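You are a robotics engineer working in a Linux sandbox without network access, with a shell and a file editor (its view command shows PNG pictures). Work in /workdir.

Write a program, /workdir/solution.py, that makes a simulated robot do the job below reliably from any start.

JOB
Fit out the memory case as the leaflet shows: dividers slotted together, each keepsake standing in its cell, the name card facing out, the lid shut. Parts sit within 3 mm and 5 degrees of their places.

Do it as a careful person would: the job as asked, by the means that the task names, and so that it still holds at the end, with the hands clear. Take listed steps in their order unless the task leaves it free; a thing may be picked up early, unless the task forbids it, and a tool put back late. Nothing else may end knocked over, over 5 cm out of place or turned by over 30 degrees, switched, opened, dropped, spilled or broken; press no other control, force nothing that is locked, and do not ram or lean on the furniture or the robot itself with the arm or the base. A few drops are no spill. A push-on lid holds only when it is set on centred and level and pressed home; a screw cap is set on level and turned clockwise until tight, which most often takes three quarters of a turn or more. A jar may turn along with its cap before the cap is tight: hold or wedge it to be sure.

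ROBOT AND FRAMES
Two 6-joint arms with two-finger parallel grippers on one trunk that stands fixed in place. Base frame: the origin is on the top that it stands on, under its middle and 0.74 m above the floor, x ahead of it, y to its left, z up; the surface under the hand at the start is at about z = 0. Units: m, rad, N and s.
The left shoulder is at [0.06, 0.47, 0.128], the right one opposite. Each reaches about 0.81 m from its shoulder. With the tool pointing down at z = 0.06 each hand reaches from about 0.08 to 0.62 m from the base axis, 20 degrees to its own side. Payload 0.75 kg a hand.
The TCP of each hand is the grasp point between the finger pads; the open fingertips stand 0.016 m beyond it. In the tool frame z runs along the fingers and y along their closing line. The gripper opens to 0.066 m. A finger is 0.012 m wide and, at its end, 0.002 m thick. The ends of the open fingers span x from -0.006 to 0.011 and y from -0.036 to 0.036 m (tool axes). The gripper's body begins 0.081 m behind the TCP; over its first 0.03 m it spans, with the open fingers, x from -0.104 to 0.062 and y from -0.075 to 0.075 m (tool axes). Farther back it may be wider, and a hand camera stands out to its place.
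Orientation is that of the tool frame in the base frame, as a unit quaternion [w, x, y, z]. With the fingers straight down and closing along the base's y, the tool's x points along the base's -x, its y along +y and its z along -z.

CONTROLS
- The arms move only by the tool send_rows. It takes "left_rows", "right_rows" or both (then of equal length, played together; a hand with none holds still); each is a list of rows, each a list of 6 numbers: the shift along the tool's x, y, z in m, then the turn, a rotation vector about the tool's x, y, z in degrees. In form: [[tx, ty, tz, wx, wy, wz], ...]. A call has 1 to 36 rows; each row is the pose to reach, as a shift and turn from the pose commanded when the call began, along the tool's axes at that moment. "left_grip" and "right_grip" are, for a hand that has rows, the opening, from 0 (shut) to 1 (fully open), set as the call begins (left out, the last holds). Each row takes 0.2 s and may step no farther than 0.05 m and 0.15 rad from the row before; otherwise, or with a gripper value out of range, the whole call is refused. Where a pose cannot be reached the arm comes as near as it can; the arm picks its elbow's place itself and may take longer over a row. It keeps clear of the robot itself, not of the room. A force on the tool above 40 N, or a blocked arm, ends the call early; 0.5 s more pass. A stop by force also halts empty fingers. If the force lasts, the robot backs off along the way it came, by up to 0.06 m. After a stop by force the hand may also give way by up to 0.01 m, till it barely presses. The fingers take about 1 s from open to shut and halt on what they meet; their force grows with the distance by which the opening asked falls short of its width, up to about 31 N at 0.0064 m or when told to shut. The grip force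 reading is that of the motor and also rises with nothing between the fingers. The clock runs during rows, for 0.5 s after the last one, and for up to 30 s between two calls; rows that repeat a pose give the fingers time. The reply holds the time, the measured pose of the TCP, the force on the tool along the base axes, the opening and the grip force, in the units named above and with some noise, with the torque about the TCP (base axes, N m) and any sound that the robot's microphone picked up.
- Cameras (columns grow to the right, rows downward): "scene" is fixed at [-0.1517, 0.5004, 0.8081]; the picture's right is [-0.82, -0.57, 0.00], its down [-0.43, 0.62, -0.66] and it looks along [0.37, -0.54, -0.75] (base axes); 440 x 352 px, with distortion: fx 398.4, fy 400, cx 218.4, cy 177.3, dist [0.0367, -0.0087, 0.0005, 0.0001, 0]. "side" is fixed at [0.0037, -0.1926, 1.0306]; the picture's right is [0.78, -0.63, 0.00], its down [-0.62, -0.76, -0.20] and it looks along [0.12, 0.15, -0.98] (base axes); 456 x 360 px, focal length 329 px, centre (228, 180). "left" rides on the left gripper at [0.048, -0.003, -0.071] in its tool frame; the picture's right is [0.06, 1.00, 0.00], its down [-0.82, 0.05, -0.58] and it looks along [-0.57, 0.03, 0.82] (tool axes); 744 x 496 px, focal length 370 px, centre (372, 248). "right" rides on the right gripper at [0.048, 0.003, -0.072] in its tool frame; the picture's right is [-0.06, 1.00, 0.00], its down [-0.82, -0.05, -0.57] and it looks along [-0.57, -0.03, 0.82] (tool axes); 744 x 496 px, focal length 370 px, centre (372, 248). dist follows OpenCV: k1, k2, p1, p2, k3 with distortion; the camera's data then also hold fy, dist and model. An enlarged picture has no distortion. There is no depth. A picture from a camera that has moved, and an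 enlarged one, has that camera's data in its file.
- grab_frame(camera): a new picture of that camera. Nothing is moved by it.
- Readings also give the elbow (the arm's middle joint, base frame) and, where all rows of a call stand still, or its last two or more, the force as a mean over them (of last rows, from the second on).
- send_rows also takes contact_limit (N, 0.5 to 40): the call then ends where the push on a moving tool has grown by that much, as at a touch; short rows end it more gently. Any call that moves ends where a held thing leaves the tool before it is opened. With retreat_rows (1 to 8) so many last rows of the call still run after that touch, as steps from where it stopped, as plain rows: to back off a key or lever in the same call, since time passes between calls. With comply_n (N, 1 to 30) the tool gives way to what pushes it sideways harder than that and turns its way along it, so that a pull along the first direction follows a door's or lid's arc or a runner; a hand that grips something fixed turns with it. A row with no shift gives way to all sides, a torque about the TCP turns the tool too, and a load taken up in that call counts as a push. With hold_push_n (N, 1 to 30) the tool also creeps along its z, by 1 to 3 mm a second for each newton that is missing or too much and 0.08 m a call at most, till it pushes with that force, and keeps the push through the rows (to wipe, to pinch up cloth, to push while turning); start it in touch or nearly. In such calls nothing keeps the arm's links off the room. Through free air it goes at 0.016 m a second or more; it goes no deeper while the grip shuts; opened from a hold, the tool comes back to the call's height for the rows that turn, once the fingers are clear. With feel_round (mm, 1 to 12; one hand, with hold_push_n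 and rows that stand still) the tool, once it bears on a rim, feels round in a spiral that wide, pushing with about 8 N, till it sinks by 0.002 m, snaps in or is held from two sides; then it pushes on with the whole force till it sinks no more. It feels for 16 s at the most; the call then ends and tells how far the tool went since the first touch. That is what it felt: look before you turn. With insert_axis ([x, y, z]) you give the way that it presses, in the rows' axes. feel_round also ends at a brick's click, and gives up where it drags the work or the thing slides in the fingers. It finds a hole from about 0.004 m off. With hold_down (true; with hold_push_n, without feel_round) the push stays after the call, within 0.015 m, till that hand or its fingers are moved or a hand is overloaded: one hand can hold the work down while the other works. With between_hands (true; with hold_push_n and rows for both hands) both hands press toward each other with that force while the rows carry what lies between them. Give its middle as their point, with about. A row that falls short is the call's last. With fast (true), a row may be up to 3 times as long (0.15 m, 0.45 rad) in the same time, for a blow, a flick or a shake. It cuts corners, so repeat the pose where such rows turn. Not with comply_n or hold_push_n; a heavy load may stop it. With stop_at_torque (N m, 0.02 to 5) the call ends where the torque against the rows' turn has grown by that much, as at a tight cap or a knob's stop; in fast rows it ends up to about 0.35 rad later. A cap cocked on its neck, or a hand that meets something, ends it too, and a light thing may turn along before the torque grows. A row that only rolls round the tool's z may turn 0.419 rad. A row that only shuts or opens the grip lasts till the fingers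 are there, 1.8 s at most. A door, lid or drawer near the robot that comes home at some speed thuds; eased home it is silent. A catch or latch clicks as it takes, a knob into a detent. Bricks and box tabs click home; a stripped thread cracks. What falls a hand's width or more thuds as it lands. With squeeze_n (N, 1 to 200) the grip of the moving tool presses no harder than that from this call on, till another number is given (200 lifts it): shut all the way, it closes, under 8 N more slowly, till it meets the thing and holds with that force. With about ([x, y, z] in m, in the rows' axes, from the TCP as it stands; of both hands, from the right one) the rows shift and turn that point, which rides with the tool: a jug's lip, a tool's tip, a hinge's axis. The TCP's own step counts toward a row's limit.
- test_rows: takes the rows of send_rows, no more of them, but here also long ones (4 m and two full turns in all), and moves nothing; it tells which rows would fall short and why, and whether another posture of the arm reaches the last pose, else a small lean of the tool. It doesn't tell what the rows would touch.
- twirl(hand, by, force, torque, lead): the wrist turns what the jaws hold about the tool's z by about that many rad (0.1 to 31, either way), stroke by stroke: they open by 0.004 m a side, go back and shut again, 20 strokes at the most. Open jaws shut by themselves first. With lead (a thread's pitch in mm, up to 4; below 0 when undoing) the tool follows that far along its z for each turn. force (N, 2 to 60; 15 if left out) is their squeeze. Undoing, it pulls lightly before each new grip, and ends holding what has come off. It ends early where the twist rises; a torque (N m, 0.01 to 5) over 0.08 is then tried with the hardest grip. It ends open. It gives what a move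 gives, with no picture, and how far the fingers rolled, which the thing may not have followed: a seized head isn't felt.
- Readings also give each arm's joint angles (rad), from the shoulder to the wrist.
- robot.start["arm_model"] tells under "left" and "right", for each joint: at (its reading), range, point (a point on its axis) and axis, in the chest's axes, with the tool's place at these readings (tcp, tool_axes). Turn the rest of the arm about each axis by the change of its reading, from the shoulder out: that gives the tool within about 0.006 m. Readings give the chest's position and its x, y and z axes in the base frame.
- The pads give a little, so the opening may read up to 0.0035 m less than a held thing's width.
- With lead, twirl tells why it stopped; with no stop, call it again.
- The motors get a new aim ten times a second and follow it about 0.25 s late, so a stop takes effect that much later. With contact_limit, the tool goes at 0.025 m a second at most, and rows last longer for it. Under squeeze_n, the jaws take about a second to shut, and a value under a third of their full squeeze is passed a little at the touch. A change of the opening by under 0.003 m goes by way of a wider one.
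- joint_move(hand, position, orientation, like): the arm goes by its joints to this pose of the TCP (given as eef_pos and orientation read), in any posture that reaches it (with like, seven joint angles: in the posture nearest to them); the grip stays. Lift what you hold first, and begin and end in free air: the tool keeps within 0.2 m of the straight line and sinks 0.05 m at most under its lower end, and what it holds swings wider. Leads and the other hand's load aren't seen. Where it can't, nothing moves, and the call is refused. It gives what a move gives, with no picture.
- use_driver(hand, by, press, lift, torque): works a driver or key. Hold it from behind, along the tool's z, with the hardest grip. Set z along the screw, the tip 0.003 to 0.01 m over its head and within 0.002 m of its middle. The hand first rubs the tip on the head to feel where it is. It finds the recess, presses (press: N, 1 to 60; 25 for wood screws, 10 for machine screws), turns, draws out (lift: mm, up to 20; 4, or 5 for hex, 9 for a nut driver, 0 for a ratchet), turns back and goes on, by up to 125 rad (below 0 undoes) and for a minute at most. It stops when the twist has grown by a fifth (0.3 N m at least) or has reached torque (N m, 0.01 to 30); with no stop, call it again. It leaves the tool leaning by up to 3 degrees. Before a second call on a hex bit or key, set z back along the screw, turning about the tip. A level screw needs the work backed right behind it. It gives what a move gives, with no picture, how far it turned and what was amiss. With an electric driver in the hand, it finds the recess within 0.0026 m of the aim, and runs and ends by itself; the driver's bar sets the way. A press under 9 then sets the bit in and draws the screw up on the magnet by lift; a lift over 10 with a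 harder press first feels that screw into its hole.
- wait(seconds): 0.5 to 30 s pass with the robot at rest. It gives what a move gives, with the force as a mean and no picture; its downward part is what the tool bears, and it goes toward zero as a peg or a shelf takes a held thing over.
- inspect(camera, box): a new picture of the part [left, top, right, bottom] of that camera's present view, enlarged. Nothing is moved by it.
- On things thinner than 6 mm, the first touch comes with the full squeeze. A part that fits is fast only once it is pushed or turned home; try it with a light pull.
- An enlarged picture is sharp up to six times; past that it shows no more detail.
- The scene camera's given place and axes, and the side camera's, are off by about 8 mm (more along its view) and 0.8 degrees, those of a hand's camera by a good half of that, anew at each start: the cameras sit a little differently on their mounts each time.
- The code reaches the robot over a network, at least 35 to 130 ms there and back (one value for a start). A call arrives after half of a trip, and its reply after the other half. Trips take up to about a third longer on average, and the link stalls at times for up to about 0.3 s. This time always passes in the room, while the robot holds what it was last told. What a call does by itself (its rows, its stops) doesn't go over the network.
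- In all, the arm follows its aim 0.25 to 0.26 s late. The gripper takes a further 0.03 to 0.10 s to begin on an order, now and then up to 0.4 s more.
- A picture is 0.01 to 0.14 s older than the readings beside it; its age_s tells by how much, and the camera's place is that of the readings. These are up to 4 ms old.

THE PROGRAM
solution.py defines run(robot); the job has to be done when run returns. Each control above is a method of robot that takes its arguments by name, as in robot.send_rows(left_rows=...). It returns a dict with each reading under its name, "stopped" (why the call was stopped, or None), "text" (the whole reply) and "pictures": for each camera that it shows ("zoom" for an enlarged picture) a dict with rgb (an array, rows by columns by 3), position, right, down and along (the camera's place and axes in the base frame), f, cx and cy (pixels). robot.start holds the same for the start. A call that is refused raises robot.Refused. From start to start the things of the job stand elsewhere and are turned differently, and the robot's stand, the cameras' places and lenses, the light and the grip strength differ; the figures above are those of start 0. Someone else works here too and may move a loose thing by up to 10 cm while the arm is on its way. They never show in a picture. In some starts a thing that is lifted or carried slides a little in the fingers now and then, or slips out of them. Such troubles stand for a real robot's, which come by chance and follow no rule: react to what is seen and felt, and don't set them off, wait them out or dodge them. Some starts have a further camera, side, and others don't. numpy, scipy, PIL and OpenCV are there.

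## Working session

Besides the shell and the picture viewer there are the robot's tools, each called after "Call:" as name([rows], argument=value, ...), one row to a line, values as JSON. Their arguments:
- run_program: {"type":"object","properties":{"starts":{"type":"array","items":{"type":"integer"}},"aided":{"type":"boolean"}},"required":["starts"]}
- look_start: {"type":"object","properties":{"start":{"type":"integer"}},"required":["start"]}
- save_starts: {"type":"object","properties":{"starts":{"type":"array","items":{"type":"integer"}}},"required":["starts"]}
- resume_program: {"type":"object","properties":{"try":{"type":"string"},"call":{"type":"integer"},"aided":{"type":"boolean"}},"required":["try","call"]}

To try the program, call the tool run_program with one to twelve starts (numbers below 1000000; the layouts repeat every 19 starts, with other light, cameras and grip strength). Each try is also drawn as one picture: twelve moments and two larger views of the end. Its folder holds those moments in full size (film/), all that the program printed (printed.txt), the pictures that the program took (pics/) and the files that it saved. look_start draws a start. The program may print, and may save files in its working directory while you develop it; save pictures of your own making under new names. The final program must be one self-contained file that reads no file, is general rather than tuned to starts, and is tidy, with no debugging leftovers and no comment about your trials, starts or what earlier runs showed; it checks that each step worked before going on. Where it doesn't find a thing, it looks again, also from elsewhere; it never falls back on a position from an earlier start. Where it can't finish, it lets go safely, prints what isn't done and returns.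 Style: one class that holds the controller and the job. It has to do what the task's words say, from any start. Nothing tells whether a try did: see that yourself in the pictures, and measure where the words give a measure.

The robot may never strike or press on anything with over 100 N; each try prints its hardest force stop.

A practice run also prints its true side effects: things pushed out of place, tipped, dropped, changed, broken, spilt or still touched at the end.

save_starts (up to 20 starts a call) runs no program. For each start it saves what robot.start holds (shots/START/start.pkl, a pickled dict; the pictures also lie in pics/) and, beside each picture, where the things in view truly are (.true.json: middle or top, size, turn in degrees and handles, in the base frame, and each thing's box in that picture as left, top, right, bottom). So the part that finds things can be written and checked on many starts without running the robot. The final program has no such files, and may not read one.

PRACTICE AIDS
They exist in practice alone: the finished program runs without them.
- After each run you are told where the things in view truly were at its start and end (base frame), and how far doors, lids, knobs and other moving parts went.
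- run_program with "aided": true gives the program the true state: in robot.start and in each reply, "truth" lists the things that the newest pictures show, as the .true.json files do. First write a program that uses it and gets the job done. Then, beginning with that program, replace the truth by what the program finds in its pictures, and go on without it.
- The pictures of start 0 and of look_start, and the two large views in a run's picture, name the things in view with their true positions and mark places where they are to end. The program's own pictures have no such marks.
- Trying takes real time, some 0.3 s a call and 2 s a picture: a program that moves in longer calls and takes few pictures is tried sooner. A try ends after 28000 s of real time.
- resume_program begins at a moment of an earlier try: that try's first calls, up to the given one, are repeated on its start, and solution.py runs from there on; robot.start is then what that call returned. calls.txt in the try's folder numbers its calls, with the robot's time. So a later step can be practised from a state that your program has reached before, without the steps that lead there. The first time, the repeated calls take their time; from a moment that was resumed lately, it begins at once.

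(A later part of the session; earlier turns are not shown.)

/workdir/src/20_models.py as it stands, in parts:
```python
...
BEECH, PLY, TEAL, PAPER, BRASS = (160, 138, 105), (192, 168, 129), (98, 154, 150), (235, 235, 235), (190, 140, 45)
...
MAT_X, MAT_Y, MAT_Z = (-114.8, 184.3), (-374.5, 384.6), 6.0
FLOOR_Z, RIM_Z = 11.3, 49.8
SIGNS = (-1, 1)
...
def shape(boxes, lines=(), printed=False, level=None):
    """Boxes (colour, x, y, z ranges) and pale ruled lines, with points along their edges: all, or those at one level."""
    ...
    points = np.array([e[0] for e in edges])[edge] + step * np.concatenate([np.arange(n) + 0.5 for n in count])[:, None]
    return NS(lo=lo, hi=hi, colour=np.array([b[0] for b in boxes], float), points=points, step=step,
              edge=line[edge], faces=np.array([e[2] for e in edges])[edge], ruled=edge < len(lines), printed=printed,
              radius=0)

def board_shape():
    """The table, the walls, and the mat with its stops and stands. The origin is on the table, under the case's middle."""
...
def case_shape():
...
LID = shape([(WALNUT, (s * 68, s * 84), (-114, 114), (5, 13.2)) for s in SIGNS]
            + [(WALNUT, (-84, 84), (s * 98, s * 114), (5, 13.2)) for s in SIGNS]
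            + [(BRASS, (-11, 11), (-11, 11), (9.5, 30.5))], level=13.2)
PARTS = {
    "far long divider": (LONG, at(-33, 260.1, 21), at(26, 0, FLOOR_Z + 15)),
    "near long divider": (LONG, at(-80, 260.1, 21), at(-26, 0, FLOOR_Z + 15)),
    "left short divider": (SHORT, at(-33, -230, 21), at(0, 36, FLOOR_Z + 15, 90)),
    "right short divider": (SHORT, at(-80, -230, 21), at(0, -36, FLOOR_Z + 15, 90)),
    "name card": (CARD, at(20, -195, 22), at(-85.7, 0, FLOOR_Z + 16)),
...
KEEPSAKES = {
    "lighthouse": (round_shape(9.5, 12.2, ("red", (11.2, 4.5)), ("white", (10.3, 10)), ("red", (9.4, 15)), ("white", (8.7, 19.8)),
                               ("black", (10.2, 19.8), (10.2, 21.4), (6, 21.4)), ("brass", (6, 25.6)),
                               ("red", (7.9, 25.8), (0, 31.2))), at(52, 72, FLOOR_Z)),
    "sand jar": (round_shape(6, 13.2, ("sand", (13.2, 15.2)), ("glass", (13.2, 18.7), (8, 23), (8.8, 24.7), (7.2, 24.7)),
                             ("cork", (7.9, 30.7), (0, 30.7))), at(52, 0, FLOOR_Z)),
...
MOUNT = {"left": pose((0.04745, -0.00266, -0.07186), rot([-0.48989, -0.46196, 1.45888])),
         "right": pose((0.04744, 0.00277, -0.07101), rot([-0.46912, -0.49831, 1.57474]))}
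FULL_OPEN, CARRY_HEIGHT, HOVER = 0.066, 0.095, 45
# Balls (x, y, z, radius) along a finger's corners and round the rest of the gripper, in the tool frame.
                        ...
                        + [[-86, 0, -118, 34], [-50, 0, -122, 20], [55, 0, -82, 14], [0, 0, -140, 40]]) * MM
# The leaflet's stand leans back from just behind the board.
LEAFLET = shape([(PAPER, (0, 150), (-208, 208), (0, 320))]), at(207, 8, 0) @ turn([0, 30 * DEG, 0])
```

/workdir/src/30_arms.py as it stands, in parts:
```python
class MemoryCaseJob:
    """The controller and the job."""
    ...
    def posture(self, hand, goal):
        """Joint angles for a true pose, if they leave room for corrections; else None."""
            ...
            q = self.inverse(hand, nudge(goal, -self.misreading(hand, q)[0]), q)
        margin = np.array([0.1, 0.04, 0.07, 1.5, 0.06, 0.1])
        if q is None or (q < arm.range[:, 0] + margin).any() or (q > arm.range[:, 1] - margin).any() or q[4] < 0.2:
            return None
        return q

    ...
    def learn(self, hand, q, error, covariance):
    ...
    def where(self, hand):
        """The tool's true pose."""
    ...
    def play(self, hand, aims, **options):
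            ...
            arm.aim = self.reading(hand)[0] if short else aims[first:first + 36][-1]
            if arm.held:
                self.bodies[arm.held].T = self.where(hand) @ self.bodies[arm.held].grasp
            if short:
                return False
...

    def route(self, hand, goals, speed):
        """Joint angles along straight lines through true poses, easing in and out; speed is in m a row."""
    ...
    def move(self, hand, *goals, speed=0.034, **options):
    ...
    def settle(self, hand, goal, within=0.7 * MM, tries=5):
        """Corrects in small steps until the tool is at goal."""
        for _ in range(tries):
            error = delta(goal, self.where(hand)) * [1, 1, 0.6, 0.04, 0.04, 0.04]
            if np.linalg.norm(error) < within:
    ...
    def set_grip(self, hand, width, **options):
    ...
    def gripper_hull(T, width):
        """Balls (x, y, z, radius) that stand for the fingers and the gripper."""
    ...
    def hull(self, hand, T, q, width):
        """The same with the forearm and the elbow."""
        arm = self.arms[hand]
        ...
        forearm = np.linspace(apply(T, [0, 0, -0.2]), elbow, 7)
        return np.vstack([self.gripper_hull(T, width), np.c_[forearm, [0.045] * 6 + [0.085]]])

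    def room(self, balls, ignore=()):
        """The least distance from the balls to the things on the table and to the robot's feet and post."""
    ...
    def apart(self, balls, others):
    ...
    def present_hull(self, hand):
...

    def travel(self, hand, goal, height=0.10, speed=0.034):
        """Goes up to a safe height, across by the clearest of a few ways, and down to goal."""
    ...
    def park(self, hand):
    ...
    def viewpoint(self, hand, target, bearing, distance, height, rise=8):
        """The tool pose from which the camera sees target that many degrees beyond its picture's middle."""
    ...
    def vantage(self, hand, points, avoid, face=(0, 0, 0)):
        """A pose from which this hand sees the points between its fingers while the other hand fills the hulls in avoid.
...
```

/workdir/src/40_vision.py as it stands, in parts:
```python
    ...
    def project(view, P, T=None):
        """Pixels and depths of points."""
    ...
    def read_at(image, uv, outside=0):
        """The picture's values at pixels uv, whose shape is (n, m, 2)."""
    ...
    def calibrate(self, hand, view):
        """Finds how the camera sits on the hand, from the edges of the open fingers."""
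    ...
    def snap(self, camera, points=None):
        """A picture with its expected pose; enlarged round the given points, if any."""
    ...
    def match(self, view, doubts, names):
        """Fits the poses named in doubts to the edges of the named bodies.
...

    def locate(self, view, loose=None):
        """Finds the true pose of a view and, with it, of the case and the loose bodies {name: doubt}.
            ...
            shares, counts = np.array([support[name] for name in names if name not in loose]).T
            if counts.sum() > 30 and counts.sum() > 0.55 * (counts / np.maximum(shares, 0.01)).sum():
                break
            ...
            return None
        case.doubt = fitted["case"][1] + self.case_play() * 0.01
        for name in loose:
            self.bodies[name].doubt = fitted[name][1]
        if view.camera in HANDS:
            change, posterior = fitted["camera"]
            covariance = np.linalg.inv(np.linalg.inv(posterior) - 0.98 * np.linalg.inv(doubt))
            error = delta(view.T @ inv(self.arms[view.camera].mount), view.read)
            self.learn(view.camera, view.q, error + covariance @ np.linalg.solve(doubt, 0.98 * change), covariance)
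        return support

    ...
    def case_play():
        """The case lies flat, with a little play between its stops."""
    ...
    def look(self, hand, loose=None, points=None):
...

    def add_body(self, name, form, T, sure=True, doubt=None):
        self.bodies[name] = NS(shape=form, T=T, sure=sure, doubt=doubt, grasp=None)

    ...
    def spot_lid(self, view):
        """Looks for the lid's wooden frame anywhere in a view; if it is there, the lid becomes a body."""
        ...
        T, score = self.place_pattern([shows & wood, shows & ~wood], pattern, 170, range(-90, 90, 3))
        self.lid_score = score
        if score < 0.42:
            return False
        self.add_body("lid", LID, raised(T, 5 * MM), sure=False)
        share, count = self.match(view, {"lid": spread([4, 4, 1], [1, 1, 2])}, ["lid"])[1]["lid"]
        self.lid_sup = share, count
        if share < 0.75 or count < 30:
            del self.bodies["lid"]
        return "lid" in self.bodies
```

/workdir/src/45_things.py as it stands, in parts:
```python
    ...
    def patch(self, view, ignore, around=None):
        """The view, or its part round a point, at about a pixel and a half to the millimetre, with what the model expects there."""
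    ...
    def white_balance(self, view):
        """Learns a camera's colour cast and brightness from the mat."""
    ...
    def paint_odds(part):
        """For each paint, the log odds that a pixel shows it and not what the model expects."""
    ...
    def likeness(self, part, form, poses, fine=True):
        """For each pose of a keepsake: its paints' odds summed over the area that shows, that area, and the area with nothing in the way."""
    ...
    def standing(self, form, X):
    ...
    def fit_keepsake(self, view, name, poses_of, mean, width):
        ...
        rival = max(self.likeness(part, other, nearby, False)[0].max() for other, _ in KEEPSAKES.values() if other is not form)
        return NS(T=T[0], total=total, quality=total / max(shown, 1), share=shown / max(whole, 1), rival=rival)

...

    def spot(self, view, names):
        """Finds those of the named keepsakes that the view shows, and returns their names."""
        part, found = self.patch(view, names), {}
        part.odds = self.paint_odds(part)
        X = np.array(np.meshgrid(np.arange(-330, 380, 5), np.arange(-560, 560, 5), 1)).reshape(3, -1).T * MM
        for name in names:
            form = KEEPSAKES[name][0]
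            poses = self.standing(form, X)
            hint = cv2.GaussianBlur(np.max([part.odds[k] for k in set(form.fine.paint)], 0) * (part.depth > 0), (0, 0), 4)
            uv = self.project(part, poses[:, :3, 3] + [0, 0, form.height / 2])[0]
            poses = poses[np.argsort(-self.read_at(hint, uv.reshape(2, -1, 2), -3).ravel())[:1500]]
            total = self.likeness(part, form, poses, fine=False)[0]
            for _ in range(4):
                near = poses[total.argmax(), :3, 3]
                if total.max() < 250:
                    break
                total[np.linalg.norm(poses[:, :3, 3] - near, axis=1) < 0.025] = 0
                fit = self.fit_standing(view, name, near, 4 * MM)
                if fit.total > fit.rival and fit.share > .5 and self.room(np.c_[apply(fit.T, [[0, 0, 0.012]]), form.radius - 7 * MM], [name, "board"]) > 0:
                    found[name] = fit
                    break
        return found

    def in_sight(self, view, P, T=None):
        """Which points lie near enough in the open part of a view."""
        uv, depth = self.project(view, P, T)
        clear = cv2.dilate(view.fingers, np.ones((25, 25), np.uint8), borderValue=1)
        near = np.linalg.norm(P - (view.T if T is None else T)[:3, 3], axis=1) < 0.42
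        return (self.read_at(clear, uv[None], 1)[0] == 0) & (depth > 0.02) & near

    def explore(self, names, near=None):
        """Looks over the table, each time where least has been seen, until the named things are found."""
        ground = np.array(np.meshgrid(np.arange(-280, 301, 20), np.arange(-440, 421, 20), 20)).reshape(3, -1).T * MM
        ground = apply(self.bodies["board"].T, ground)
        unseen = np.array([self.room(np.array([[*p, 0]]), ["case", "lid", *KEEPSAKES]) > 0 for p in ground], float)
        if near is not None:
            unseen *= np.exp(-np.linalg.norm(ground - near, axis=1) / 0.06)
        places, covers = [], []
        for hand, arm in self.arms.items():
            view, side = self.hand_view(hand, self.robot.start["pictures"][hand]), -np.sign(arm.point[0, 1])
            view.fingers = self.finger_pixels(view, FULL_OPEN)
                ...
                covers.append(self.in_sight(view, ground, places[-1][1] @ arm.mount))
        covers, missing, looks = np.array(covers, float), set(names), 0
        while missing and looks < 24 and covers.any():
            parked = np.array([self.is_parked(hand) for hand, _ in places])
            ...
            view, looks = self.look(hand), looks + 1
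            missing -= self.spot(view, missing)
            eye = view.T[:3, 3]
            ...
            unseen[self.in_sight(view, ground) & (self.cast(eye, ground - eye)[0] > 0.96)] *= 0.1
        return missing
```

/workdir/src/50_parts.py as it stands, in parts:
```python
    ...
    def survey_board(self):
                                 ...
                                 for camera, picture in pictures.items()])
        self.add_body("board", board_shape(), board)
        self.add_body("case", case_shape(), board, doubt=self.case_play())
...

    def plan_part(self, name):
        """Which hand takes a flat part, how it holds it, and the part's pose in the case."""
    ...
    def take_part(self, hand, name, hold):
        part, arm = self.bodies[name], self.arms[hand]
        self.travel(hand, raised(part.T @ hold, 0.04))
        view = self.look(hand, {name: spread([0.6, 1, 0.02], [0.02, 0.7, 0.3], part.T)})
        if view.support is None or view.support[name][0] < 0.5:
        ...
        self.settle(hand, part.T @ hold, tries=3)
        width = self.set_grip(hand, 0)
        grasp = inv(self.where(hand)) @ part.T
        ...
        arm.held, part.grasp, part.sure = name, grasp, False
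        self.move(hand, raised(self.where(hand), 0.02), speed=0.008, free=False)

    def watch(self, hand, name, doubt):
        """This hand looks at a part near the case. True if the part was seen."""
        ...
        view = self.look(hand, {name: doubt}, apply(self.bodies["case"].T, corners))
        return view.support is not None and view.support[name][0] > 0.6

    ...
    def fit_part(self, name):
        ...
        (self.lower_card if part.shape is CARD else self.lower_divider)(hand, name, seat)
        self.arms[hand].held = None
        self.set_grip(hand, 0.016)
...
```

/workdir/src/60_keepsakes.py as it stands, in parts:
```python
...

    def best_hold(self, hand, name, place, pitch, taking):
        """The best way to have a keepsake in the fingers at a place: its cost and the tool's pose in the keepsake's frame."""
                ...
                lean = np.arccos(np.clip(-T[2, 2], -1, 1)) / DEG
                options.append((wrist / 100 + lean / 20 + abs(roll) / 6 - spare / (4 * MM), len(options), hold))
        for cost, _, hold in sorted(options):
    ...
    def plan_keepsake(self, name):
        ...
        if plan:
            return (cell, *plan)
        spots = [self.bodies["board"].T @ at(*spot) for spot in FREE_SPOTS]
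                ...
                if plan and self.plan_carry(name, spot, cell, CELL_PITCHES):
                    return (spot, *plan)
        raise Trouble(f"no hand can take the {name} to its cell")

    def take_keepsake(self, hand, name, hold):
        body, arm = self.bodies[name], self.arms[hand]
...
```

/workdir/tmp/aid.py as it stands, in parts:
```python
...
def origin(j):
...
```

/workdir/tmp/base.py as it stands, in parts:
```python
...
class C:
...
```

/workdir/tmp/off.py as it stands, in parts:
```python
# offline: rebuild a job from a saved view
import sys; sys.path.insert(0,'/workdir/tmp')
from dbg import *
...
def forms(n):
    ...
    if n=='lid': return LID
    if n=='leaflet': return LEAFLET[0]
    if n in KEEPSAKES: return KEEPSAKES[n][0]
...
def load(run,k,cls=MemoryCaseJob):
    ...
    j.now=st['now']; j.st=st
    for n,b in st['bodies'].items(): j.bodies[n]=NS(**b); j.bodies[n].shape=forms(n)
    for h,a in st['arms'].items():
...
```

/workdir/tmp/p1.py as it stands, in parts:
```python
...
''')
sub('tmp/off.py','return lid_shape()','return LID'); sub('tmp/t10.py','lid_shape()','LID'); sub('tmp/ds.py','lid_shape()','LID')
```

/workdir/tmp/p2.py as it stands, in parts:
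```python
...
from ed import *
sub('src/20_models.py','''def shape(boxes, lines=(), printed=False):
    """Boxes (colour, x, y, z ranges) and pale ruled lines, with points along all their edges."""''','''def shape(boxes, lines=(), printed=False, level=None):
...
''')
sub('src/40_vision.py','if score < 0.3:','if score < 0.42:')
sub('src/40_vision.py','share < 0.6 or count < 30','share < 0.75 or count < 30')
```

```bash
cd /workdir && cp -r src tmp/src_bak1 && cat > tmp/p3.py <<'EOF'
import sys; sys.path.insert(0,'/workdir/tmp')
from ed import *
# ---- models
sub('src/20_models.py','''    return NS(lo=lo, hi=hi, colour=np.array([b[0] for b in boxes], float), points=points, step=step,
              edge=line[edge], faces=np.array([e[2] for e in edges])[edge], ruled=edge < len(lines), printed=printed,
              radius=0)''','''    sole = np.array(np.meshgrid(*np.linspace(lo.min(0), hi.max(0), 5).T[:2], lo[:, 2].min())).reshape(3, -1).T
    return NS(lo=lo, hi=hi, colour=np.array([b[0] for b in boxes], float), points=points, step=step,
              edge=line[edge], faces=np.array([e[2] for e in edges])[edge], ruled=edge < len(lines), printed=printed,
              radius=0, sole=sole)''')
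sub('src/20_models.py','FULL_OPEN, CARRY_HEIGHT, HOVER = 0.066, 0.095, 45','FULL_OPEN, CARRY_HEIGHT, HOVER = 0.066, 0.088, 45')
cut('src/20_models.py',"# The leaflet's stand",None,'''# The leaflet's stand leans back from just behind the board; spools of twine stand by the wall.
FIXTURES = {"leaflet": (shape([(PAPER, (0, 150), (-208, 208), (0, 320))]), at(207, 8, 0) @ turn([0, 30 * DEG, 0])),
            "spools": (shape([(BEECH, (-26, 26), (s * 529, s * 581), (0, 50)) for s in SIGNS]), at(350, 0, 0))}
# The leaflet's order, and where everything belongs in the case.
STEPS = [*list(PARTS)[:4], *KEEPSAKES, "name card", "lid"]
SEATS = {**{name: entry[-1] for name, entry in {**PARTS, **KEEPSAKES}.items()}, "lid": at(0, 0, RIM_Z - 5)}


''')
# ---- arms
sub('src/30_arms.py','''        margin = np.array([0.1, 0.04, 0.07, 1.5, 0.06, 0.1])
        if q is None or (q < arm.range[:, 0] + margin).any() or (q > arm.range[:, 1] - margin).any() or q[4] < 0.2:
            return None
        return q''','''        low, high = arm.range.T + [[0.1, 0.04, 0.25, 1.5, 2.03, 0.1], [-0.1, -0.04, -0.07, -1.5, -0.06, -0.1]]
        return q if q is not None and ((low < q) & (q < high)).all() else None''')
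sub('src/30_arms.py','''        """The same with the forearm and the elbow."""''','''        """The same with the forearm, the elbow and what the hand holds."""''')
sub('src/30_arms.py','''        return np.vstack([self.gripper_hull(T, width), np.c_[forearm, [0.045] * 6 + [0.085]]])
''','''        return np.vstack([self.gripper_hull(T, width), np.c_[forearm, [0.045] * 6 + [0.085]], self.load_hull(hand, T)])

    def load_hull(self, hand, T):
        if not self.arms[hand].held:
            return np.zeros((0, 4))
        body = self.bodies[self.arms[hand].held]
        return np.c_[apply(T @ body.grasp, body.shape.sole), np.full(len(body.shape.sole), MM)]
''')
sub('src/30_arms.py','def travel(self, hand, goal, height=0.10, speed=0.034):','def travel(self, hand, goal, height=0.095, speed=0.034):')
sub('src/30_arms.py','''            if arm.held:
                self.bodies[arm.held].T = self.where(hand) @ self.bodies[arm.held].grasp
''','''            if arm.held:
                self.check_hold(hand)
''')
sub('src/30_arms.py','''    def route(self, hand''','''    def check_hold(self, hand):
        """Takes the held thing along in the model, or gives it up if the fingers have shut on nothing."""
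        arm, body = self.arms[hand], self.bodies[self.arms[hand].held]
        body.T = self.where(hand) @ body.grasp
        if self.now[hand + "_opening"] < 0.4 * body.width - 0.5 * MM:
            name, arm.held = arm.held, None
            raise Trouble(f"the {name} slipped out of the fingers")

    def take_hold(self, hand, name, middle, **options):
        """Shuts the fingers, which centres the given point of the body between them. Returns their opening."""
        body = self.bodies[name]
        body.width = self.set_grip(hand, 0, **options)
        body.grasp = inv(self.where(hand)) @ body.T
        body.grasp[1, 3] -= apply(body.grasp, middle)[1]
        self.arms[hand].held, body.sure, body.seat = name, False, None
        return body.width

    def release(self, hand, width):
        """Opens to the given width, rises clear and opens fully."""
        self.arms[hand].held = None
        self.set_grip(hand, width, squeeze_n=200)
        self.move(hand, raised(self.where(hand), 0.05), speed=0.012, free=False)
        self.set_grip(hand, FULL_OPEN)

    def route(self, hand''')
sub('src/30_arms.py','''[1, 1, 0.6, 0.04, 0.04, 0.04]''','''[1, 1, 0.35, 0.04, 0.04, 0.04]''')
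# ---- vision
sub('src/40_vision.py','counts.sum() > 0.55 * (counts','counts.sum() > least * (counts')
sub('src/40_vision.py','def locate(self, view, loose=None):','def locate(self, view, loose=None, least=0.55):')
sub('src/40_vision.py','''        case.doubt = fitted["case"][1] + self.case_play() * 0.01
        for name in loose:
            self.bodies[name].doubt = fitted[name][1]
        if view.camera in HANDS:
            change, posterior = fitted["camera"]
            covariance = np.linalg.inv(np.linalg.inv(posterior) - 0.98 * np.linalg.inv(doubt))
            error = delta(view.T @ inv(self.arms[view.camera].mount), view.read)
            self.learn(view.camera, view.q, error + covariance @ np.linalg.solve(doubt, 0.98 * change), covariance)
        return support''','''        case.doubt = fitted["case"][1] + self.case_play() * 0.01
        for name, body in self.bodies.items():
            if body.seat is not None and name not in loose:
                body.T = case.T @ body.seat
        change, posterior = fitted["camera"]
        covariance = np.linalg.inv(np.linalg.inv(posterior) - 0.98 * np.linalg.inv(doubt))
        error = delta(view.T @ inv(self.arms[view.camera].mount), view.read)
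        self.learn(view.camera, view.q, error + covariance @ np.linalg.solve(doubt, 0.98 * change), covariance)
        return support''')
sub('src/40_vision.py','''    def add_body(self, name, form, T, sure=True, doubt=None):
        self.bodies[name] = NS(shape=form, T=T, sure=sure, doubt=doubt, grasp=None)''','''    def add_body(self, name, form, T, sure=False, doubt=None):
        """sure bodies serve to locate the cameras. grasp is a body's pose in the hand, seat that in the case."""
        self.bodies[name] = NS(shape=form, T=T, sure=sure, doubt=doubt, grasp=None, width=0, seat=None)''')
cut('src/40_vision.py','        self.lid_score = score',None,'''        if score < 0.42:
            return False
        self.add_body("lid", LID, raised(T, 5 * MM))
        share, count = self.match(view, {"lid": spread([4, 4, 1], [1, 1, 2])}, ["lid"])[1]["lid"]
        for name in ["lid"] if share < 0.75 or count < 30 else [n for n in KEEPSAKES if n in self.bodies and self.on_lid(self.bodies[n].T)]:
            del self.bodies[name]
        return "lid" in self.bodies

    def on_lid(self, T):
        return "lid" in self.bodies and (np.abs((inv(self.bodies["lid"].T) @ T)[:2, 3]) < LID.hi.max(0)[:2]).all()

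''')
# ---- things
sub('src/45_things.py','''        return NS(T=T[0], total=total, quality=total / max(shown, 1), share=shown / max(whole, 1), rival=rival)''','''        self.fit_note = name, total, total / max(shown, 1), shown / max(whole, 1), rival
        return T[0] if total > max(0.85 * shown, 1.03 * rival, 200) and shown > 0.4 * whole else None''')
cut('src/45_things.py','    def spot(self','    def in_sight','''    def spot(self, view, names):
        """Looks for the named things anywhere in a view; those that it shows become bodies."""
        if "lid" in names:
            self.spot_lid(view)
        names = [name for name in names if name in KEEPSAKES]
        X = np.array(np.meshgrid(np.arange(-330, 400, 5), np.arange(-550, 550, 5), 1)).reshape(3, -1).T * MM
        X = X[self.in_sight(view, apply(self.bodies["board"].T, X * [1, 1, 20]))]
        if not names or not len(X):
            return
        part = self.patch(view, names)
        part.odds = self.paint_odds(part)
        for name in names:
            form = KEEPSAKES[name][0]
            poses = self.standing(form, X)
            hint = cv2.GaussianBlur(np.max([part.odds[k] for k in set(form.fine.paint)], 0) * (part.depth > 0), (0, 0), 4)
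            uv = self.project(part, poses[:, :3, 3] + [0, 0, form.height / 2])[0]
            poses = poses[np.argsort(-self.read_at(hint, uv[None], -3)[0])[:1500]]
            total = self.likeness(part, form, poses, fine=False)[0]
            for _ in range(4):
                near = poses[total.argmax(), :3, 3]
                if total.max() < 250:
                    break
                total[np.linalg.norm(poses[:, :3, 3] - near, axis=1) < 0.025] = 0
                T = self.fit_standing(view, name, near, 4 * MM)
                if T is not None and not self.on_lid(T) and self.room(
                        np.c_[apply(T, [[0, 0, 0.012]]), form.radius - 7 * MM], [name, "board"]) > 0:
                    self.add_body(name, form, T)
                    break

    def sight(self, hand, name):
        """Measures a loose thing from close by. Returns how far it is from where it was thought to be."""
        body = self.bodies[name]
        before = body.T
        if name == "lid":
            view = self.look(hand, {name: spread([2, 2, 0.7], [0.5, 0.5, 1], body.T)})
            seen = view.support is not None and view.support[name][0] > 0.75
        else:
            view = self.look(hand)
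            body.T = self.fit_standing(view, name, before[:3, 3], 3 * MM)
            seen = body.T is not None
        if not seen:
            del self.bodies[name]
            self.spot(view, [name])
            self.find([name], before[:3, 3])
        return np.linalg.norm(self.bodies[name].T[:3, 3] - before[:3, 3]) + (not seen)

''')
sub('src/45_things.py','''    def explore(self, names, near=None):
        """Looks over the table, each time where least has been seen, until the named things are found."""
''','''    def find(self, names, near=None):
        if self.explore(names, near):
            raise Trouble(f"the {names[0]} is nowhere to be seen")

    def explore(self, names, near=None):
        """Looks over the table, each time where least has been seen, until the named things are found. Returns the rest."""
        def missing():
            return [name for name in names if name not in self.bodies]
        if not missing():
            return []
''')
sub('src/45_things.py','''        covers, missing, looks = np.array(covers, float), set(names), 0
        while missing and looks < 24 and covers.any():''','''        covers, looks = np.array(covers, float), 0
        while missing() and looks < 20 and covers.any():''')
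sub('src/45_things.py','missing -= self.spot(view, missing)','self.spot(view, missing())')
sub('src/45_things.py','        return missing\n','        return missing()\n')
# ---- parts
cut('src/50_parts.py','        self.add_body("board"','    def plan_part','''        self.add_body("board", board_shape(), board, sure=True)
        self.add_body("case", case_shape(), board, sure=True, doubt=self.case_play())
        for name, (form, place) in FIXTURES.items():
            self.add_body(name, form, board @ place)
        for name, (form, stand, _) in PARTS.items():
            self.add_body(name, form, board @ stand, sure=True)
        for hand in HANDS:
            side = np.sign(self.arms[hand].point[0, 1])
            for out, bearing in ((0.13, -25), (0.08, -35), (0.18, -15), (0.1, -10)):
                self.travel(hand, self.viewpoint(hand, apply(board, [0, out * side, 0]), bearing * side, 0.08, 0.27, rise=-8))
                if not calibrated[hand]:
                    calibrated[hand] = self.calibrate(hand, self.snap(hand))
                view = self.snap(hand)
                if self.locate(view, least=0.72):
                    break
            else:
                raise Trouble("the board is not where it seemed to be")
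            self.white_balance(view)
            self.spot(view, [name for name in ("lid", *KEEPSAKES) if name not in self.bodies])
            self.park(hand)

''')
cut('src/50_parts.py','        width = self.set_grip(hand, 0)','        self.move(hand, raised(self.where(hand), 0.02)','''        self.take_hold(hand, name, [0, 0, 0])
        print("   grasp", part.width, self.now[hand + "_grasp_force"], mm(delta(part.grasp, inv(hold))))
''')
sub('src/50_parts.py','''        self.travel(hand, raised(part.T @ hold, 0.04))
''','''        if self.apart(self.hull(hand, part.T @ hold, self.posture(hand, part.T @ hold), 0), self.present_hull(OTHER[hand])) < 0.04:
            self.park(OTHER[hand])
        self.travel(hand, raised(part.T @ hold, 0.04))
''')
cut('src/50_parts.py','        self.arms[hand].held = None',None,'''        self.release(hand, 0.016)
        part.T = case.T @ seat
        seen = self.watch(other, name, spread([0.4, 0.7, 0.5], [0.3, 0.7, 0.2], part.T))
        if not seen or np.abs(self.feet(name, seat)).max() > 2.5:
            raise Trouble(f"the {name} does not sit in its place")
        part.seat = seat

''')
# ---- keepsakes
sub('src/60_keepsakes.py','''                options.append((wrist / 100 + lean / 20 + abs(roll) / 6 - spare / (4 * MM), len(options), hold))''','''                options.append((wrist / 100 + lean / 20 + abs(roll) / 6 - spare / (4 * MM), len(options), hold))''')
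cut('src/60_keepsakes.py','    def take_keepsake',None,'''    def come_over(self, name, plan):
        """Brings a hand over a loose thing, anew if the thing turns out to be elsewhere. Returns the plan for it."""
        for _ in range(6):
            self.find([name])
            hand, hold, *rest = plan(name)
            self.park(OTHER[hand])
            self.travel(hand, self.bodies[name].T @ hold @ at(0, 0, -HOVER), CARRY_HEIGHT)
            if self.sight(hand, name) < 6 * MM:
                self.move(hand, self.bodies[name].T @ hold @ at(0, 0, -30))
                self.settle(hand, self.bodies[name].T @ hold @ at(0, 0, -30), 2 * MM)
                if self.sight(hand, name) < 3 * MM:
                    return (hand, hold, *rest)
        raise Trouble(f"the {name} is never where it was seen")

    def take_round(self, hand, name, hold, width, **options):
        """Takes a keepsake or the lid's knob, which is that wide, and lifts it off."""
        T, arm = self.bodies[name].T @ hold, self.arms[hand]
        self.set_grip(hand, width + 13 * MM)
        self.move(hand, T, speed=0.01)
        self.settle(hand, T, tries=3)
        off = delta(self.where(hand), T)
        found = self.take_hold(hand, name, apply(hold, [0, 0, 11 * MM]) * [0, 0, 1], **options)
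        print("   grasp", round(found * 1000, 1), "of", round(width * 1000, 1), self.now[hand + "_grasp_force"], mm(off), "call", self.robot.n)
        if abs(found - width + MM) > 5 * MM:
            arm.held = None
            raise Trouble(f"the {name} is not between the fingers")
        self.move(hand, raised(self.where(hand), 0.012), speed=0.006, free=False)

    def put_keepsake(self, hand, name, goal, hold):
        """Stands the held keepsake at goal; the fingers open only once it bears on the floor."""
        body, T = self.bodies[name], goal @ hold
        self.travel(hand, raised(T, CARRY_HEIGHT - T[2, 3]), CARRY_HEIGHT, speed=0.028)
        before = self.bodies["case"].T
        view = self.look(hand)
        print("   above", view.support is not None, round(self.now[hand + "_opening"] * 1000, 1), "view", self.nv)
        if goal[2, 3] > (MAT_Z + 3) * MM:
            goal = self.bodies["case"].T @ inv(before) @ goal
        T[:3, 3] += goal[:3, 3] - (T @ body.grasp)[:3, 3]
        self.move(hand, raised(T, 0.036), speed=0.01)
        self.settle(hand, raised(T, 0.036), 1.5 * MM, 3)
        self.move(hand, raised(T, 3 * MM), speed=0.007)
        self.settle(hand, raised(T, 3 * MM), 0.8 * MM, 4)
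        self.move(hand, raised(T, -2 * MM), speed=0.003, free=False)
        print("   put", mm(delta(self.where(hand), T)), self.now[hand + "_ft_force"], "call", self.robot.n)
        widths = body.shape.width + np.array([12, 9, 6, 4]) * MM
        self.release(hand, next((w for w in widths if self.room(self.gripper_hull(raised(T, 4 * MM), w), [name]) > 0), widths[-1]))
        body.T = goal

    def off_seat(self, name):
        """How far a thing is from its place in the case."""
        return np.linalg.norm((inv(self.bodies["case"].T @ SEATS[name]) @ self.bodies[name].T)[:3, 3])

    def stand_keepsake(self, name):
        """Carries a keepsake, again if need be, until it is seen standing in the middle of its cell."""
        for allowed in (1.8, 1.8, 2, 2.3, 2.6):
            hand, take, put, goal = self.come_over(name, self.plan_keepsake)
            self.take_round(hand, name, take, self.bodies[name].shape.width, squeeze_n=15)
            self.put_keepsake(hand, name, goal, put)
            self.sight(hand, name)
            print("   off", round(self.off_seat(name) * 1000, 1))
            if self.off_seat(name) < allowed * MM:
                self.bodies[name].seat = inv(self.bodies["case"].T) @ self.bodies[name].T
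                return
        raise Trouble(f"the {name} does not stand in the middle of its cell")

''')
sub('src/60_keepsakes.py','return (cell, *plan)','return (*plan, cell)')
sub('src/60_keepsakes.py','return (spot, *plan)','return (*plan, spot)')
open('/workdir/src/70_lid.py','w').write('''    # ------------------------------------------------------------ lid

    def plan_lid(self, name):
        """Which hand takes the lid's knob, how it holds it, and the lid's pose on the case."""
        lid, case, options = self.bodies[name], self.bodies["case"], []
        seat = min((SEATS[name] @ at(0, 0, 0, flip) for flip in (0, 180)), key=lambda T: np.linalg.norm(delta(case.T @ T, lid.T)[3:]))
        for pitch, hand, yaw in itertools.product((0, 8, 14, 20, 26), HANDS, range(0, 360, 15)):
            if options and min(options)[0] < pitch / 10:
                break
            hold = tool((0, 0, 20 * MM), yaw, pitch) @ at(-3.5, 0, -9)
            places = [raised(T @ hold, up) for T in (lid.T, case.T @ seat) for up in (0.065, 0)]
            postures = [self.posture(hand, T) for T in places]
            if all(q is not None and self.room(self.hull(hand, T, q, FULL_OPEN), [name]) > 4 * MM for T, q in zip(places, postures)):
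                options.append((pitch / 10 + max(abs(q[5]) for q in postures), len(options), hand, hold, seat))
        if not options:
            raise Trouble("no hand can take the lid to the case")
        return min(options)[2:]

    def measure_lid(self, hand, seat):
        """Finds the lid with the given hand's camera. Returns how far its corners are from their places, in mm."""
        lid = self.bodies["lid"]
        expected = lid.T
        for slack in (1, 3):
            if self.watch(hand, "lid", spread(1.5 * slack, [1.5 * slack, 1.5 * slack, 0.7 * slack], lid.T), 0.7):
                corners = np.array([[x * 0.084, y * 0.114, 0] for x in SIGNS for y in SIGNS])
                off = (apply(inv(self.bodies["case"].T @ seat) @ lid.T, corners) - corners) / MM
                print("      ", off.round(1).tolist(), self.now["left_ft_force"], self.now["right_ft_force"], "call", self.robot.n, "view", self.nv)
                return off
            lid.T = expected
        raise Trouble("the lid is not seen over the case")

    def lower_lid(self, hand, seat):
        """Dips one corner of the lid's lip into the case, slides it against both walls there, and levels the lid."""
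        lid = self.bodies["lid"]

        def place(height, shift=0, dip=0):
            return (self.bodies["case"].T @ seat @ at(x * shift, y * shift, height)
                    @ turn([-y * dip / 114, x * dip / 84, 0]) @ inv(lid.grasp))
        for x, y in [(1, 1), (-1, -1), (1, -1), (-1, 1)] * 2:
            self.look(hand)
            lid.T = self.where(hand) @ lid.grasp
            off = self.measure_lid(OTHER[hand], seat)
            print("      change", mm(delta(inv(lid.grasp) @ inv(self.where(hand)) @ lid.T, np.eye(4))))
            lid.grasp = inv(self.where(hand)) @ lid.T
            if np.abs(off).max() < 2:
                return
            self.move(hand, place(16, -3, 3), speed=0.006)
            self.settle(hand, place(16, -3, 3), 1 * MM, 3)
            self.move(hand, place(7, -3, 3), place(6.5, 3, 3), place(1, 3, 1.5), place(-3, 2), place(-5), speed=0.0025, free=False)
        raise Trouble("the lid does not go in")

    def shut_lid(self, name):
        hand, hold, seat = self.come_over(name, self.plan_lid)
        other, goal = OTHER[hand], self.bodies["case"].T @ seat
        self.take_round(hand, name, hold, 0.0224)
        hover = raised(goal @ hold, 0.022)
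        avoid = [self.hull(hand, T, self.posture(hand, T), 0.03) for T in (hover, goal @ hold)]
        self.travel(hand, hover, hover[2, 3] + 0.004, speed=0.022)
        self.travel(other, self.vantage(other, apply(goal, LID.sole * [0.75, 0.75, 3]), avoid))
        self.lower_lid(hand, seat)
        self.release(hand, 0.04)
        if np.abs(self.measure_lid(other, seat)).max() > 2.5:
            raise Trouble("the lid does not sit in its place")

''')
sub('src/50_parts.py','def watch(self, hand, name, doubt):','def watch(self, hand, name, doubt, least=0.6):')
sub('src/50_parts.py','view.support[name][0] > 0.6','view.support[name][0] > least')
open('/workdir/src/80_job.py','w').write('''    # ------------------------------------------------------------ the job

    def let_go(self):
        """Sets down what the hands hold and lifts them clear."""
        for hand, arm in self.arms.items():
            T = self.where(hand)
            if arm.held:
                drop = next((dz for dz in np.arange(0, 0.3, MM) if self.room(self.load_hull(hand, raised(T, -dz)), [arm.held]) < 0), 0)
                self.move(hand, raised(T, -drop - 2 * MM), speed=0.008, free=False)
            if arm.held or T[2, 3] < 0.075:
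                self.release(hand, self.now[hand + "_opening"] + 8 * MM)
            elif arm.grip < 1:
                self.set_grip(hand, FULL_OPEN, squeeze_n=200)

    def do_step(self, name):
        """Does one step of the leaflet; after a mishap it clears the hands and begins that step anew."""
        step = self.fit_part if name in PARTS else self.stand_keepsake if name in KEEPSAKES else self.shut_lid
        for tries_left in range(3, -1, -1):
            try:
                return step(name)
            except Trouble as trouble:
                if not tries_left:
                    raise
                print(f"Trying again: {trouble}.")
                self.let_go()

    def run(self):
        to_do = list(STEPS)
        try:
            self.survey_board()
            self.explore(["lid", *KEEPSAKES])
            while to_do:
                self.do_step(to_do[0])
                to_do.pop(0)
        except (Trouble, self.robot.Refused) as trouble:
            print(f"Stopped: {trouble}. Not done: {', '.join(to_do)}.")
        try:
            self.let_go()
            for hand in HANDS:
                self.park(hand)
        except (Trouble, self.robot.Refused) as trouble:
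            print(f"The hands are not parked: {trouble}.")
''')
EOF
python3 tmp/p3.py && sed -i 's/^\n//' src/90_tail.py && cat src/90_tail.py | head -5 && python3 build.py && python3 -c "
import sys; sys.path.insert(0,'tmp'); import job" && cat > tmp/t10.py <<'EOF'
import sys; sys.path.insert(0,'/workdir/tmp')
from off import *; from lay import layout,KN
exec(open('/workdir/tmp/tp.py').read())
def world(s):
    j=MemoryCaseJob(Fake(pickle.load(open(f'/workdir/shots/{s}/start.pkl','rb')))); o,d=layout(s); B=pose(o)
    j.add_body('board',board_shape(),B); j.add_body('case',case_shape(),B)
    for n,(f,T) in FIXTURES.items(): j.add_body(n,f,B@T)
    for n,(f,st,seat) in PARTS.items(): j.add_body(n,f,B@st)
    t=d['glazed lid']; j.add_body('lid',LID,pose([*t['centre'][:2],.006],rot([0,0,(t['yaw']+90)*DEG])))
    for n,k in KN.items(): j.add_body(k,KEEPSAKES[k][0],true_pose(d[n],o,B),sure=False)
    return j
def eul(h): return Rotation.from_matrix(h[:3,:3]@np.diag([-1,1,-1])).as_euler('ZYX',degrees=True)
if __name__=='__main__':
  for s in map(int,sys.argv[1:]):
    j=world(s); t0=time.time(); line=f'{s:2d}'; case=j.bodies['case']
    for n in STEPS:
      line+=f' | {n[:4]}'
      try:
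        if n in PARTS:
            hand,hold,seat=j.plan_part(n); goal=case.T@seat; part=j.bodies[n]; line+=f' {hand[0]} p{-eul(hold)[1]:.0f}'
            hover=raised(goal@hold,.049); avoid=[j.hull(hand,T,j.posture(hand,T),.02) for T in (hover,goal@hold)]
            ends=np.array([[0,s_*part.shape.hi[:,1].max(),z] for s_ in SIGNS for z in (0,.055)])
            part.T=goal; j.vantage(OTHER[hand],apply(goal,ends),avoid,goal[:3,0])
        elif n=='lid':
            hand,hold,seat=j.plan_lid(n); goal=case.T@seat; line+=f' {hand[0]} p{-eul(hold)[1]:.0f} y{eul(hold)[0]:.0f}'
            j.arms[hand].held='lid'; j.bodies[n].grasp=inv(hold)
            hover=raised(goal@hold,.022); avoid=[j.hull(hand,T,j.posture(hand,T),.03) for T in (hover,goal@hold)]
            j.bodies[n].T=raised(goal,.022)
            V=j.vantage(OTHER[hand],apply(goal,LID.sole*[.75,.75,3]),avoid); line+=f' {((V@MOUNT["left"])[:3,3]-goal[:3,3]).round(2)}'
        else:
          g=case.T@SEATS[n]
          for leg in range(2):
            *p,goal=j.plan_keepsake(n)
            e=[eul(h) for h in p[1:]]
            line+=f' {p[0][0]} p{-e[0][1]:.0f} {e[0][0]:.0f}>{e[1][0]:.0f}'+(f' r{e[1][2]:.0f}' if abs(e[1][2])>1 else '')
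            j.bodies[n].T=goal
            if np.allclose(goal,g): break
            line+=f' VIA{(inv(j.bodies["board"].T)@goal)[:2,3]*1000}'
      except Trouble as e: line+=' NONE '+str(e)
      j.bodies[n].T=case.T@SEATS[n]
    print(line,round(time.time()-t0),flush=True)
EOF
export OMP_NUM_THREADS=1 OPENBLAS_NUM_THREADS=1; (python3 tmp/t10.py 0 2 4 6 8 10 12 14 16 18 > tmp/o0.txt 2>&1 & python3 tmp/t10.py 1 3 5 7 9 11 13 15 17 > tmp/o1.txt 2>&1; wait); sort -n tmp/o0.txt tmp/o1.txt
```

```text
def run(robot):
    MemoryCaseJob(robot).run()
 0 | far  l p-0 | near l p-0 | left r p-0 | righ r p-0 | ligh r p-0 75>0 r2 | sand r p-0 30>0 | shel l p14 -30>-15 r-2 | comp r p-0 15>30 | pebb l p-7 -30>0 | buoy r p-14 15>0 | reel r p-0 30>30 | larc r p-0 30>0 | film l p-0 -90>0 | name r p-0 | lid l p-0 y-45 [-0.17 -0.23  0.17] 19
 1 | far  l p-0 | near l p-0 | left r p-0 | righ r p-0 | ligh r p-0 30>0 r2 | sand r p-0 90>0 | shel r p-0 60>15 | comp r p-0 45>30 | pebb r p-0 45>0 | buoy r p-0 60>0 | reel r p-0 45>30 | larc r p-0 15>0 | film r p-7 75>30 | name r p-0 | lid l p-0 y-45 [-0.17 -0.23  0.17] 15
 2 | far  l p-0 | near l p-0 | left r p-0 | righ r p-0 | ligh r p-14 30>180 r-2 | sand r p-0 -30>0 | shel l p7 0>-30 VIA[145.  50.] r p20 30>0 | comp r p-0 30>0 r2 | pebb r p-0 75>0 | buoy r p-0 30>0 | reel r p-0 30>30 | larc l p7 -45>0 | film r p-0 45>0 | name r p-0 | lid l p-0 y-45 [-0.18 -0.21  0.17] 22
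 3 | far  l p14 | near l p8 | left r p-0 | righ r p-0 | ligh r p-0 45>0 | sand r p-0 0>0 | shel r p20 45>0 | comp r p-0 0>30 | pebb r p-0 75>0 | buoy r p-0 15>0 | reel r p-0 15>30 | larc r p-0 15>0 | film r p7 30>0 | name r p-0 | lid l p14 y-45 [-0.19 -0.21  0.17] 19
 4 | far  l p-0 | near l p-0 | left r p-0 | righ r p-0 | ligh r p-0 75>0 r2 | sand r p-0 45>0 | shel r p-0 30>15 | comp r p7 15>15 | pebb r p-0 45>0 | buoy r p-0 45>0 | reel r p-0 90>30 | larc r p-0 15>0 | film l p-0 -75>0 | name r p-0 | lid l p-0 y-45 [-0.17 -0.23  0.17] 15
 5 | far  l p-0 | near l p-0 | left r p-0 | righ r p-0 | ligh r p-0 30>0 r2 | sand r p-0 45>0 | shel r p-0 60>15 | comp r p-0 90>30 | pebb r p-0 15>0 | buoy r p-0 0>0 | reel l p-0 -75>-30 | larc r p-0 75>0 | film r p-0 30>0 | name r p-0 | lid l p-0 y-45 [-0.17 -0.23  0.17] 13
 6 | far  l p-0 | near l p-0 | left r p-0 | righ r p-0 | ligh r p-35 180>-75 VIA[145. -50.] r p-0 45>0 r2 | sand r p-0 75>0 | shel r p-0 30>15 | comp r p14 -15>15 | pebb r p-0 30>0 | buoy r p-0 15>0 | reel r p-0 30>30 | larc r p-0 15>0 | film l p-0 -45>0 | name r p-0 | lid l p-0 y-75 [-0.17 -0.23  0.17] 17
 7 | far  l p-0 | near l p-0 | left r p-0 | righ r p-0 | ligh r p-0 0>0 r2 | sand r p-0 75>0 | shel r p-0 60>15 | comp r p-0 30>30 | pebb r p-0 45>0 | buoy r p-0 30>0 | reel r p-0 -60>30 | larc r p-0 15>0 | film l p-0 0>0 | name r p-0 | lid l p-0 y-45 [-0.17 -0.23  0.17] 14
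 8 | far  l p-0 | near l p-0 | left r p-0 | righ r p-0 | ligh r p-0 45>0 r2 | sand r p-0 15>0 | shel l p14 0>-15 r-2 | comp r p-0 30>30 | pebb r p-0 45>0 | buoy r p-0 45>0 | reel r p-0 30>30 | larc r p-0 15>0 | film r p-0 45>0 | name r p-0 | lid l p-0 y-45 [-0.17 -0.23  0.17] 14
 9 | far  l p-0 | near l p-0 | left r p-0 | righ r p-0 | ligh r p-0 75>0 r2 | sand r p-0 15>0 | shel l p14 -45>-15 r-2 | comp r p-0 30>30 | pebb r p-0 30>0 | buoy r p-0 75>0 | reel r p-0 45>30 | larc l p-7 -60>0 | film r p-0 90>0 | name r p-0 | lid l p-0 y135 [-0.17 -0.23  0.17] 13
10 | far  l p-0 | near l p-0 | left r p-0 | righ r p-0 | ligh r p-0 45>0 r2 | sand r p-0 30>0 | shel l p14 -60>-15 r-2 | comp r p-0 60>30 | pebb r p-0 45>0 | buoy r p-0 30>0 | reel r p-0 15>30 | larc r p-0 90>0 | film l p-0 -60>0 | name r p-0 | lid l p-0 y135 [-0.17 -0.23  0.17] 14
11 | far  l p14 | near l p8 | left r p-0 | righ r p-0 | ligh r p-0 60>0 | sand r p-0 0>0 | shel l p14 -45>-45 VIA[145.  50.] r p14 45>-15 | comp r p-0 -45>30 | pebb r p-0 45>0 | buoy r p-0 15>0 | reel r p-0 75>30 | larc r p-0 45>0 | film r p-0 30>0 | name r p-0 | lid l p14 y-45 [-0.19 -0.21  0.17] 25
12 | far  l p-0 | near l p-0 | left r p-0 | righ r p-0 | ligh r p-0 30>0 r2 | sand r p-0 30>0 | shel r p-0 45>15 | comp r p-0 15>30 | pebb r p-0 45>0 | buoy r p-0 30>0 | reel r p-0 15>30 | larc r p-0 15>0 | film r p-0 45>0 | name r p-0 | lid l p-0 y135 [-0.17 -0.23  0.17] 18
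13 | far  l p-0 | near l p-0 | left r p-0 | righ r p-0 | ligh r p-0 90>0 r2 | sand r p-0 45>0 | shel r p-0 45>15 | comp r p-0 90>30 | pebb r p-0 30>0 | buoy r p-0 30>0 | reel r p20 105>0 | larc r p-0 75>0 | film l p-0 -45>0 | name r p-0 | lid l p-0 y-45 [-0.17 -0.23  0.17] 14
14 | far  l p-0 | near l p-0 | left r p-0 | righ r p-0 | ligh r p-0 75>0 r2 | sand r p-0 75>0 | shel l p14 -45>-15 r-2 | comp r p-0 45>30 | pebb r p-0 60>0 | buoy r p-0 30>0 | reel r p-0 30>30 | larc r p-0 30>0 | film l p-0 0>0 | name r p-0 | lid l p-0 y-45 [-0.17 -0.23  0.17] 19
15 | far  l p-0 | near l p-0 | left r p-0 | righ r p-0 | ligh r p-7 -75>180 | sand r p-0 45>0 | shel l p14 -45>-15 r-2 | comp r p-0 30>30 | pebb r p-0 45>0 | buoy r p-0 15>0 | reel r p-0 30>30 | larc r p-0 75>0 | film r p-0 90>0 | name r p-0 | lid l p-0 y-45 [-0.17 -0.23  0.17] 20
16 | far  l p8 | near l p-0 | left r p-0 | righ r p-0 | ligh r p-0 15>0 | sand r p-0 90>0 | shel r p7 60>-15 | comp r p-0 15>30 | pebb r p-0 45>0 | buoy r p-0 15>0 | reel r p-0 30>30 | larc r p-7 135>0 | film r p7 15>0 | name r p-0 | lid l p8 y-60 [-0.17 -0.22  0.17] 18
17 | far  l p-0 | near l p-0 | left r p-0 | righ r p-0 | ligh r p-0 45>0 r2 | sand r p-0 105>0 | shel l p14 -45>-15 r-2 | comp r p-0 30>30 | pebb r p-0 15>0 | buoy r p-0 15>0 | reel r p-0 30>30 | larc r p7 60>0 | film l p-0 -75>0 | name r p-0 | lid l p-0 y180 [-0.17 -0.23  0.17] 22
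18 | far  l p-0 | near l p-0 | left r p-0 | righ r p-0 | ligh r p-35 0>-135 VIA[-160.  -70.] r p7 90>15 | sand r p-0 -45>0 | shel r p-0 60>15 | comp r p-0 75>30 | pebb r p-0 30>0 | buoy r p-0 45>0 | reel r p7 15>165 | larc r p-0 90>0 | film l p-0 -45>0 | name r p-0 | lid l p-0 y-60 [-0.19 -0.21  0.17] 19
```

```bash
cd /workdir && cat > tmp/p4.py <<'EOF'
import sys; sys.path.insert(0,'/workdir/tmp')
from ed import *
sub('src/60_keepsakes.py','''                options.append((wrist / 100 + lean / 20 + abs(roll) / 6 - spare / (4 * MM), len(options), hold))''','''                askew = max(abs(np.sin(yaw * DEG)) - 0.26, 0) * self.in_case(place)
                options.append((wrist / 100 + lean / 20 + abs(roll) / 6 + 8 * askew - spare / (4 * MM), len(options), hold))''')
sub('src/60_keepsakes.py','if goal[2, 3] > (MAT_Z + 3) * MM:','if self.in_case(goal):')
sub('src/60_keepsakes.py','''    def best_hold(''','''    def in_case(self, T):
        return (np.abs((inv(self.bodies["case"].T) @ T)[:2, 3]) < [0.084, 0.114]).all()

    def best_hold(''')
sub('src/60_keepsakes.py','w), [name]) > 0), widths[-1])','w), [name]) > MM), widths[-1])')
open('/workdir/src/90_tail.py','w').write('''

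def run(robot):
    MemoryCaseJob(robot).run()
''')
sub('tmp/off.py',"if n=='leaflet': return LEAFLET[0]","if n in FIXTURES: return FIXTURES[n][0]")
sub('tmp/off.py',"j.bodies[n]=NS(**b);","j.bodies[n]=NS(**{'seat':None,'width':0,**b});")
EOF
python3 tmp/p4.py; cat > tmp/e7.py <<'EOF'
def terr(j,n):
    "true minus believed position (mm), from the aided truth"
    if n not in j.bodies: return None
    try:
        if n in KN:
            if KN[n] not in j.robot.fresh: return 'unseen'
            return mm(delta(tpose(j,n),j.bodies[n].T))[:3].round(1).tolist(),'tilt',j.robot.truth[KN[n]]['tilt']
        if n=='lid':
            t=j.robot.truth['glazed lid']; p=apply(j.bodies['board'].T,np.array(t['centre'])-origin(j))
            return ((p-apply(j.bodies[n].T,[0,0,.01525]))*1000).round(1).tolist(),'tilt',t['tilt']
    except KeyError: return ''
def _sight(j,hand,name):
    j.fit_note=None; d=MemoryCaseJob.sight(j,hand,name)
    f=j.fit_note
    print(f'   sight v{j.nv} moved {d*1000:.1f}',f and np.round(f[1:],2).tolist(),terr(j,name),'' if getattr(j.last,'support',1) else 'UNLOCATED'); return d
def _spot(j,view,names):
    names=list(names); MemoryCaseJob.spot(j,view,names)
    print(f'   spot v{j.nv} {view.camera}','' if getattr(view,'support',1) else 'UNLOCATED',[(n,terr(j,n)) for n in names if n in j.bodies])
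def _step(j,name):
    j.stage=name; print(name,'call',j.robot.n,'t',j.now['time']); return MemoryCaseJob.do_step(j,name)
Dev.sight=_sight; Dev.spot=_spot; Dev.do_step=_step
def main(j): j.run()
EOF
python3 build.py tmp/dev.py tmp/aid.py tmp/e7.py
```

```text
(no output)
```

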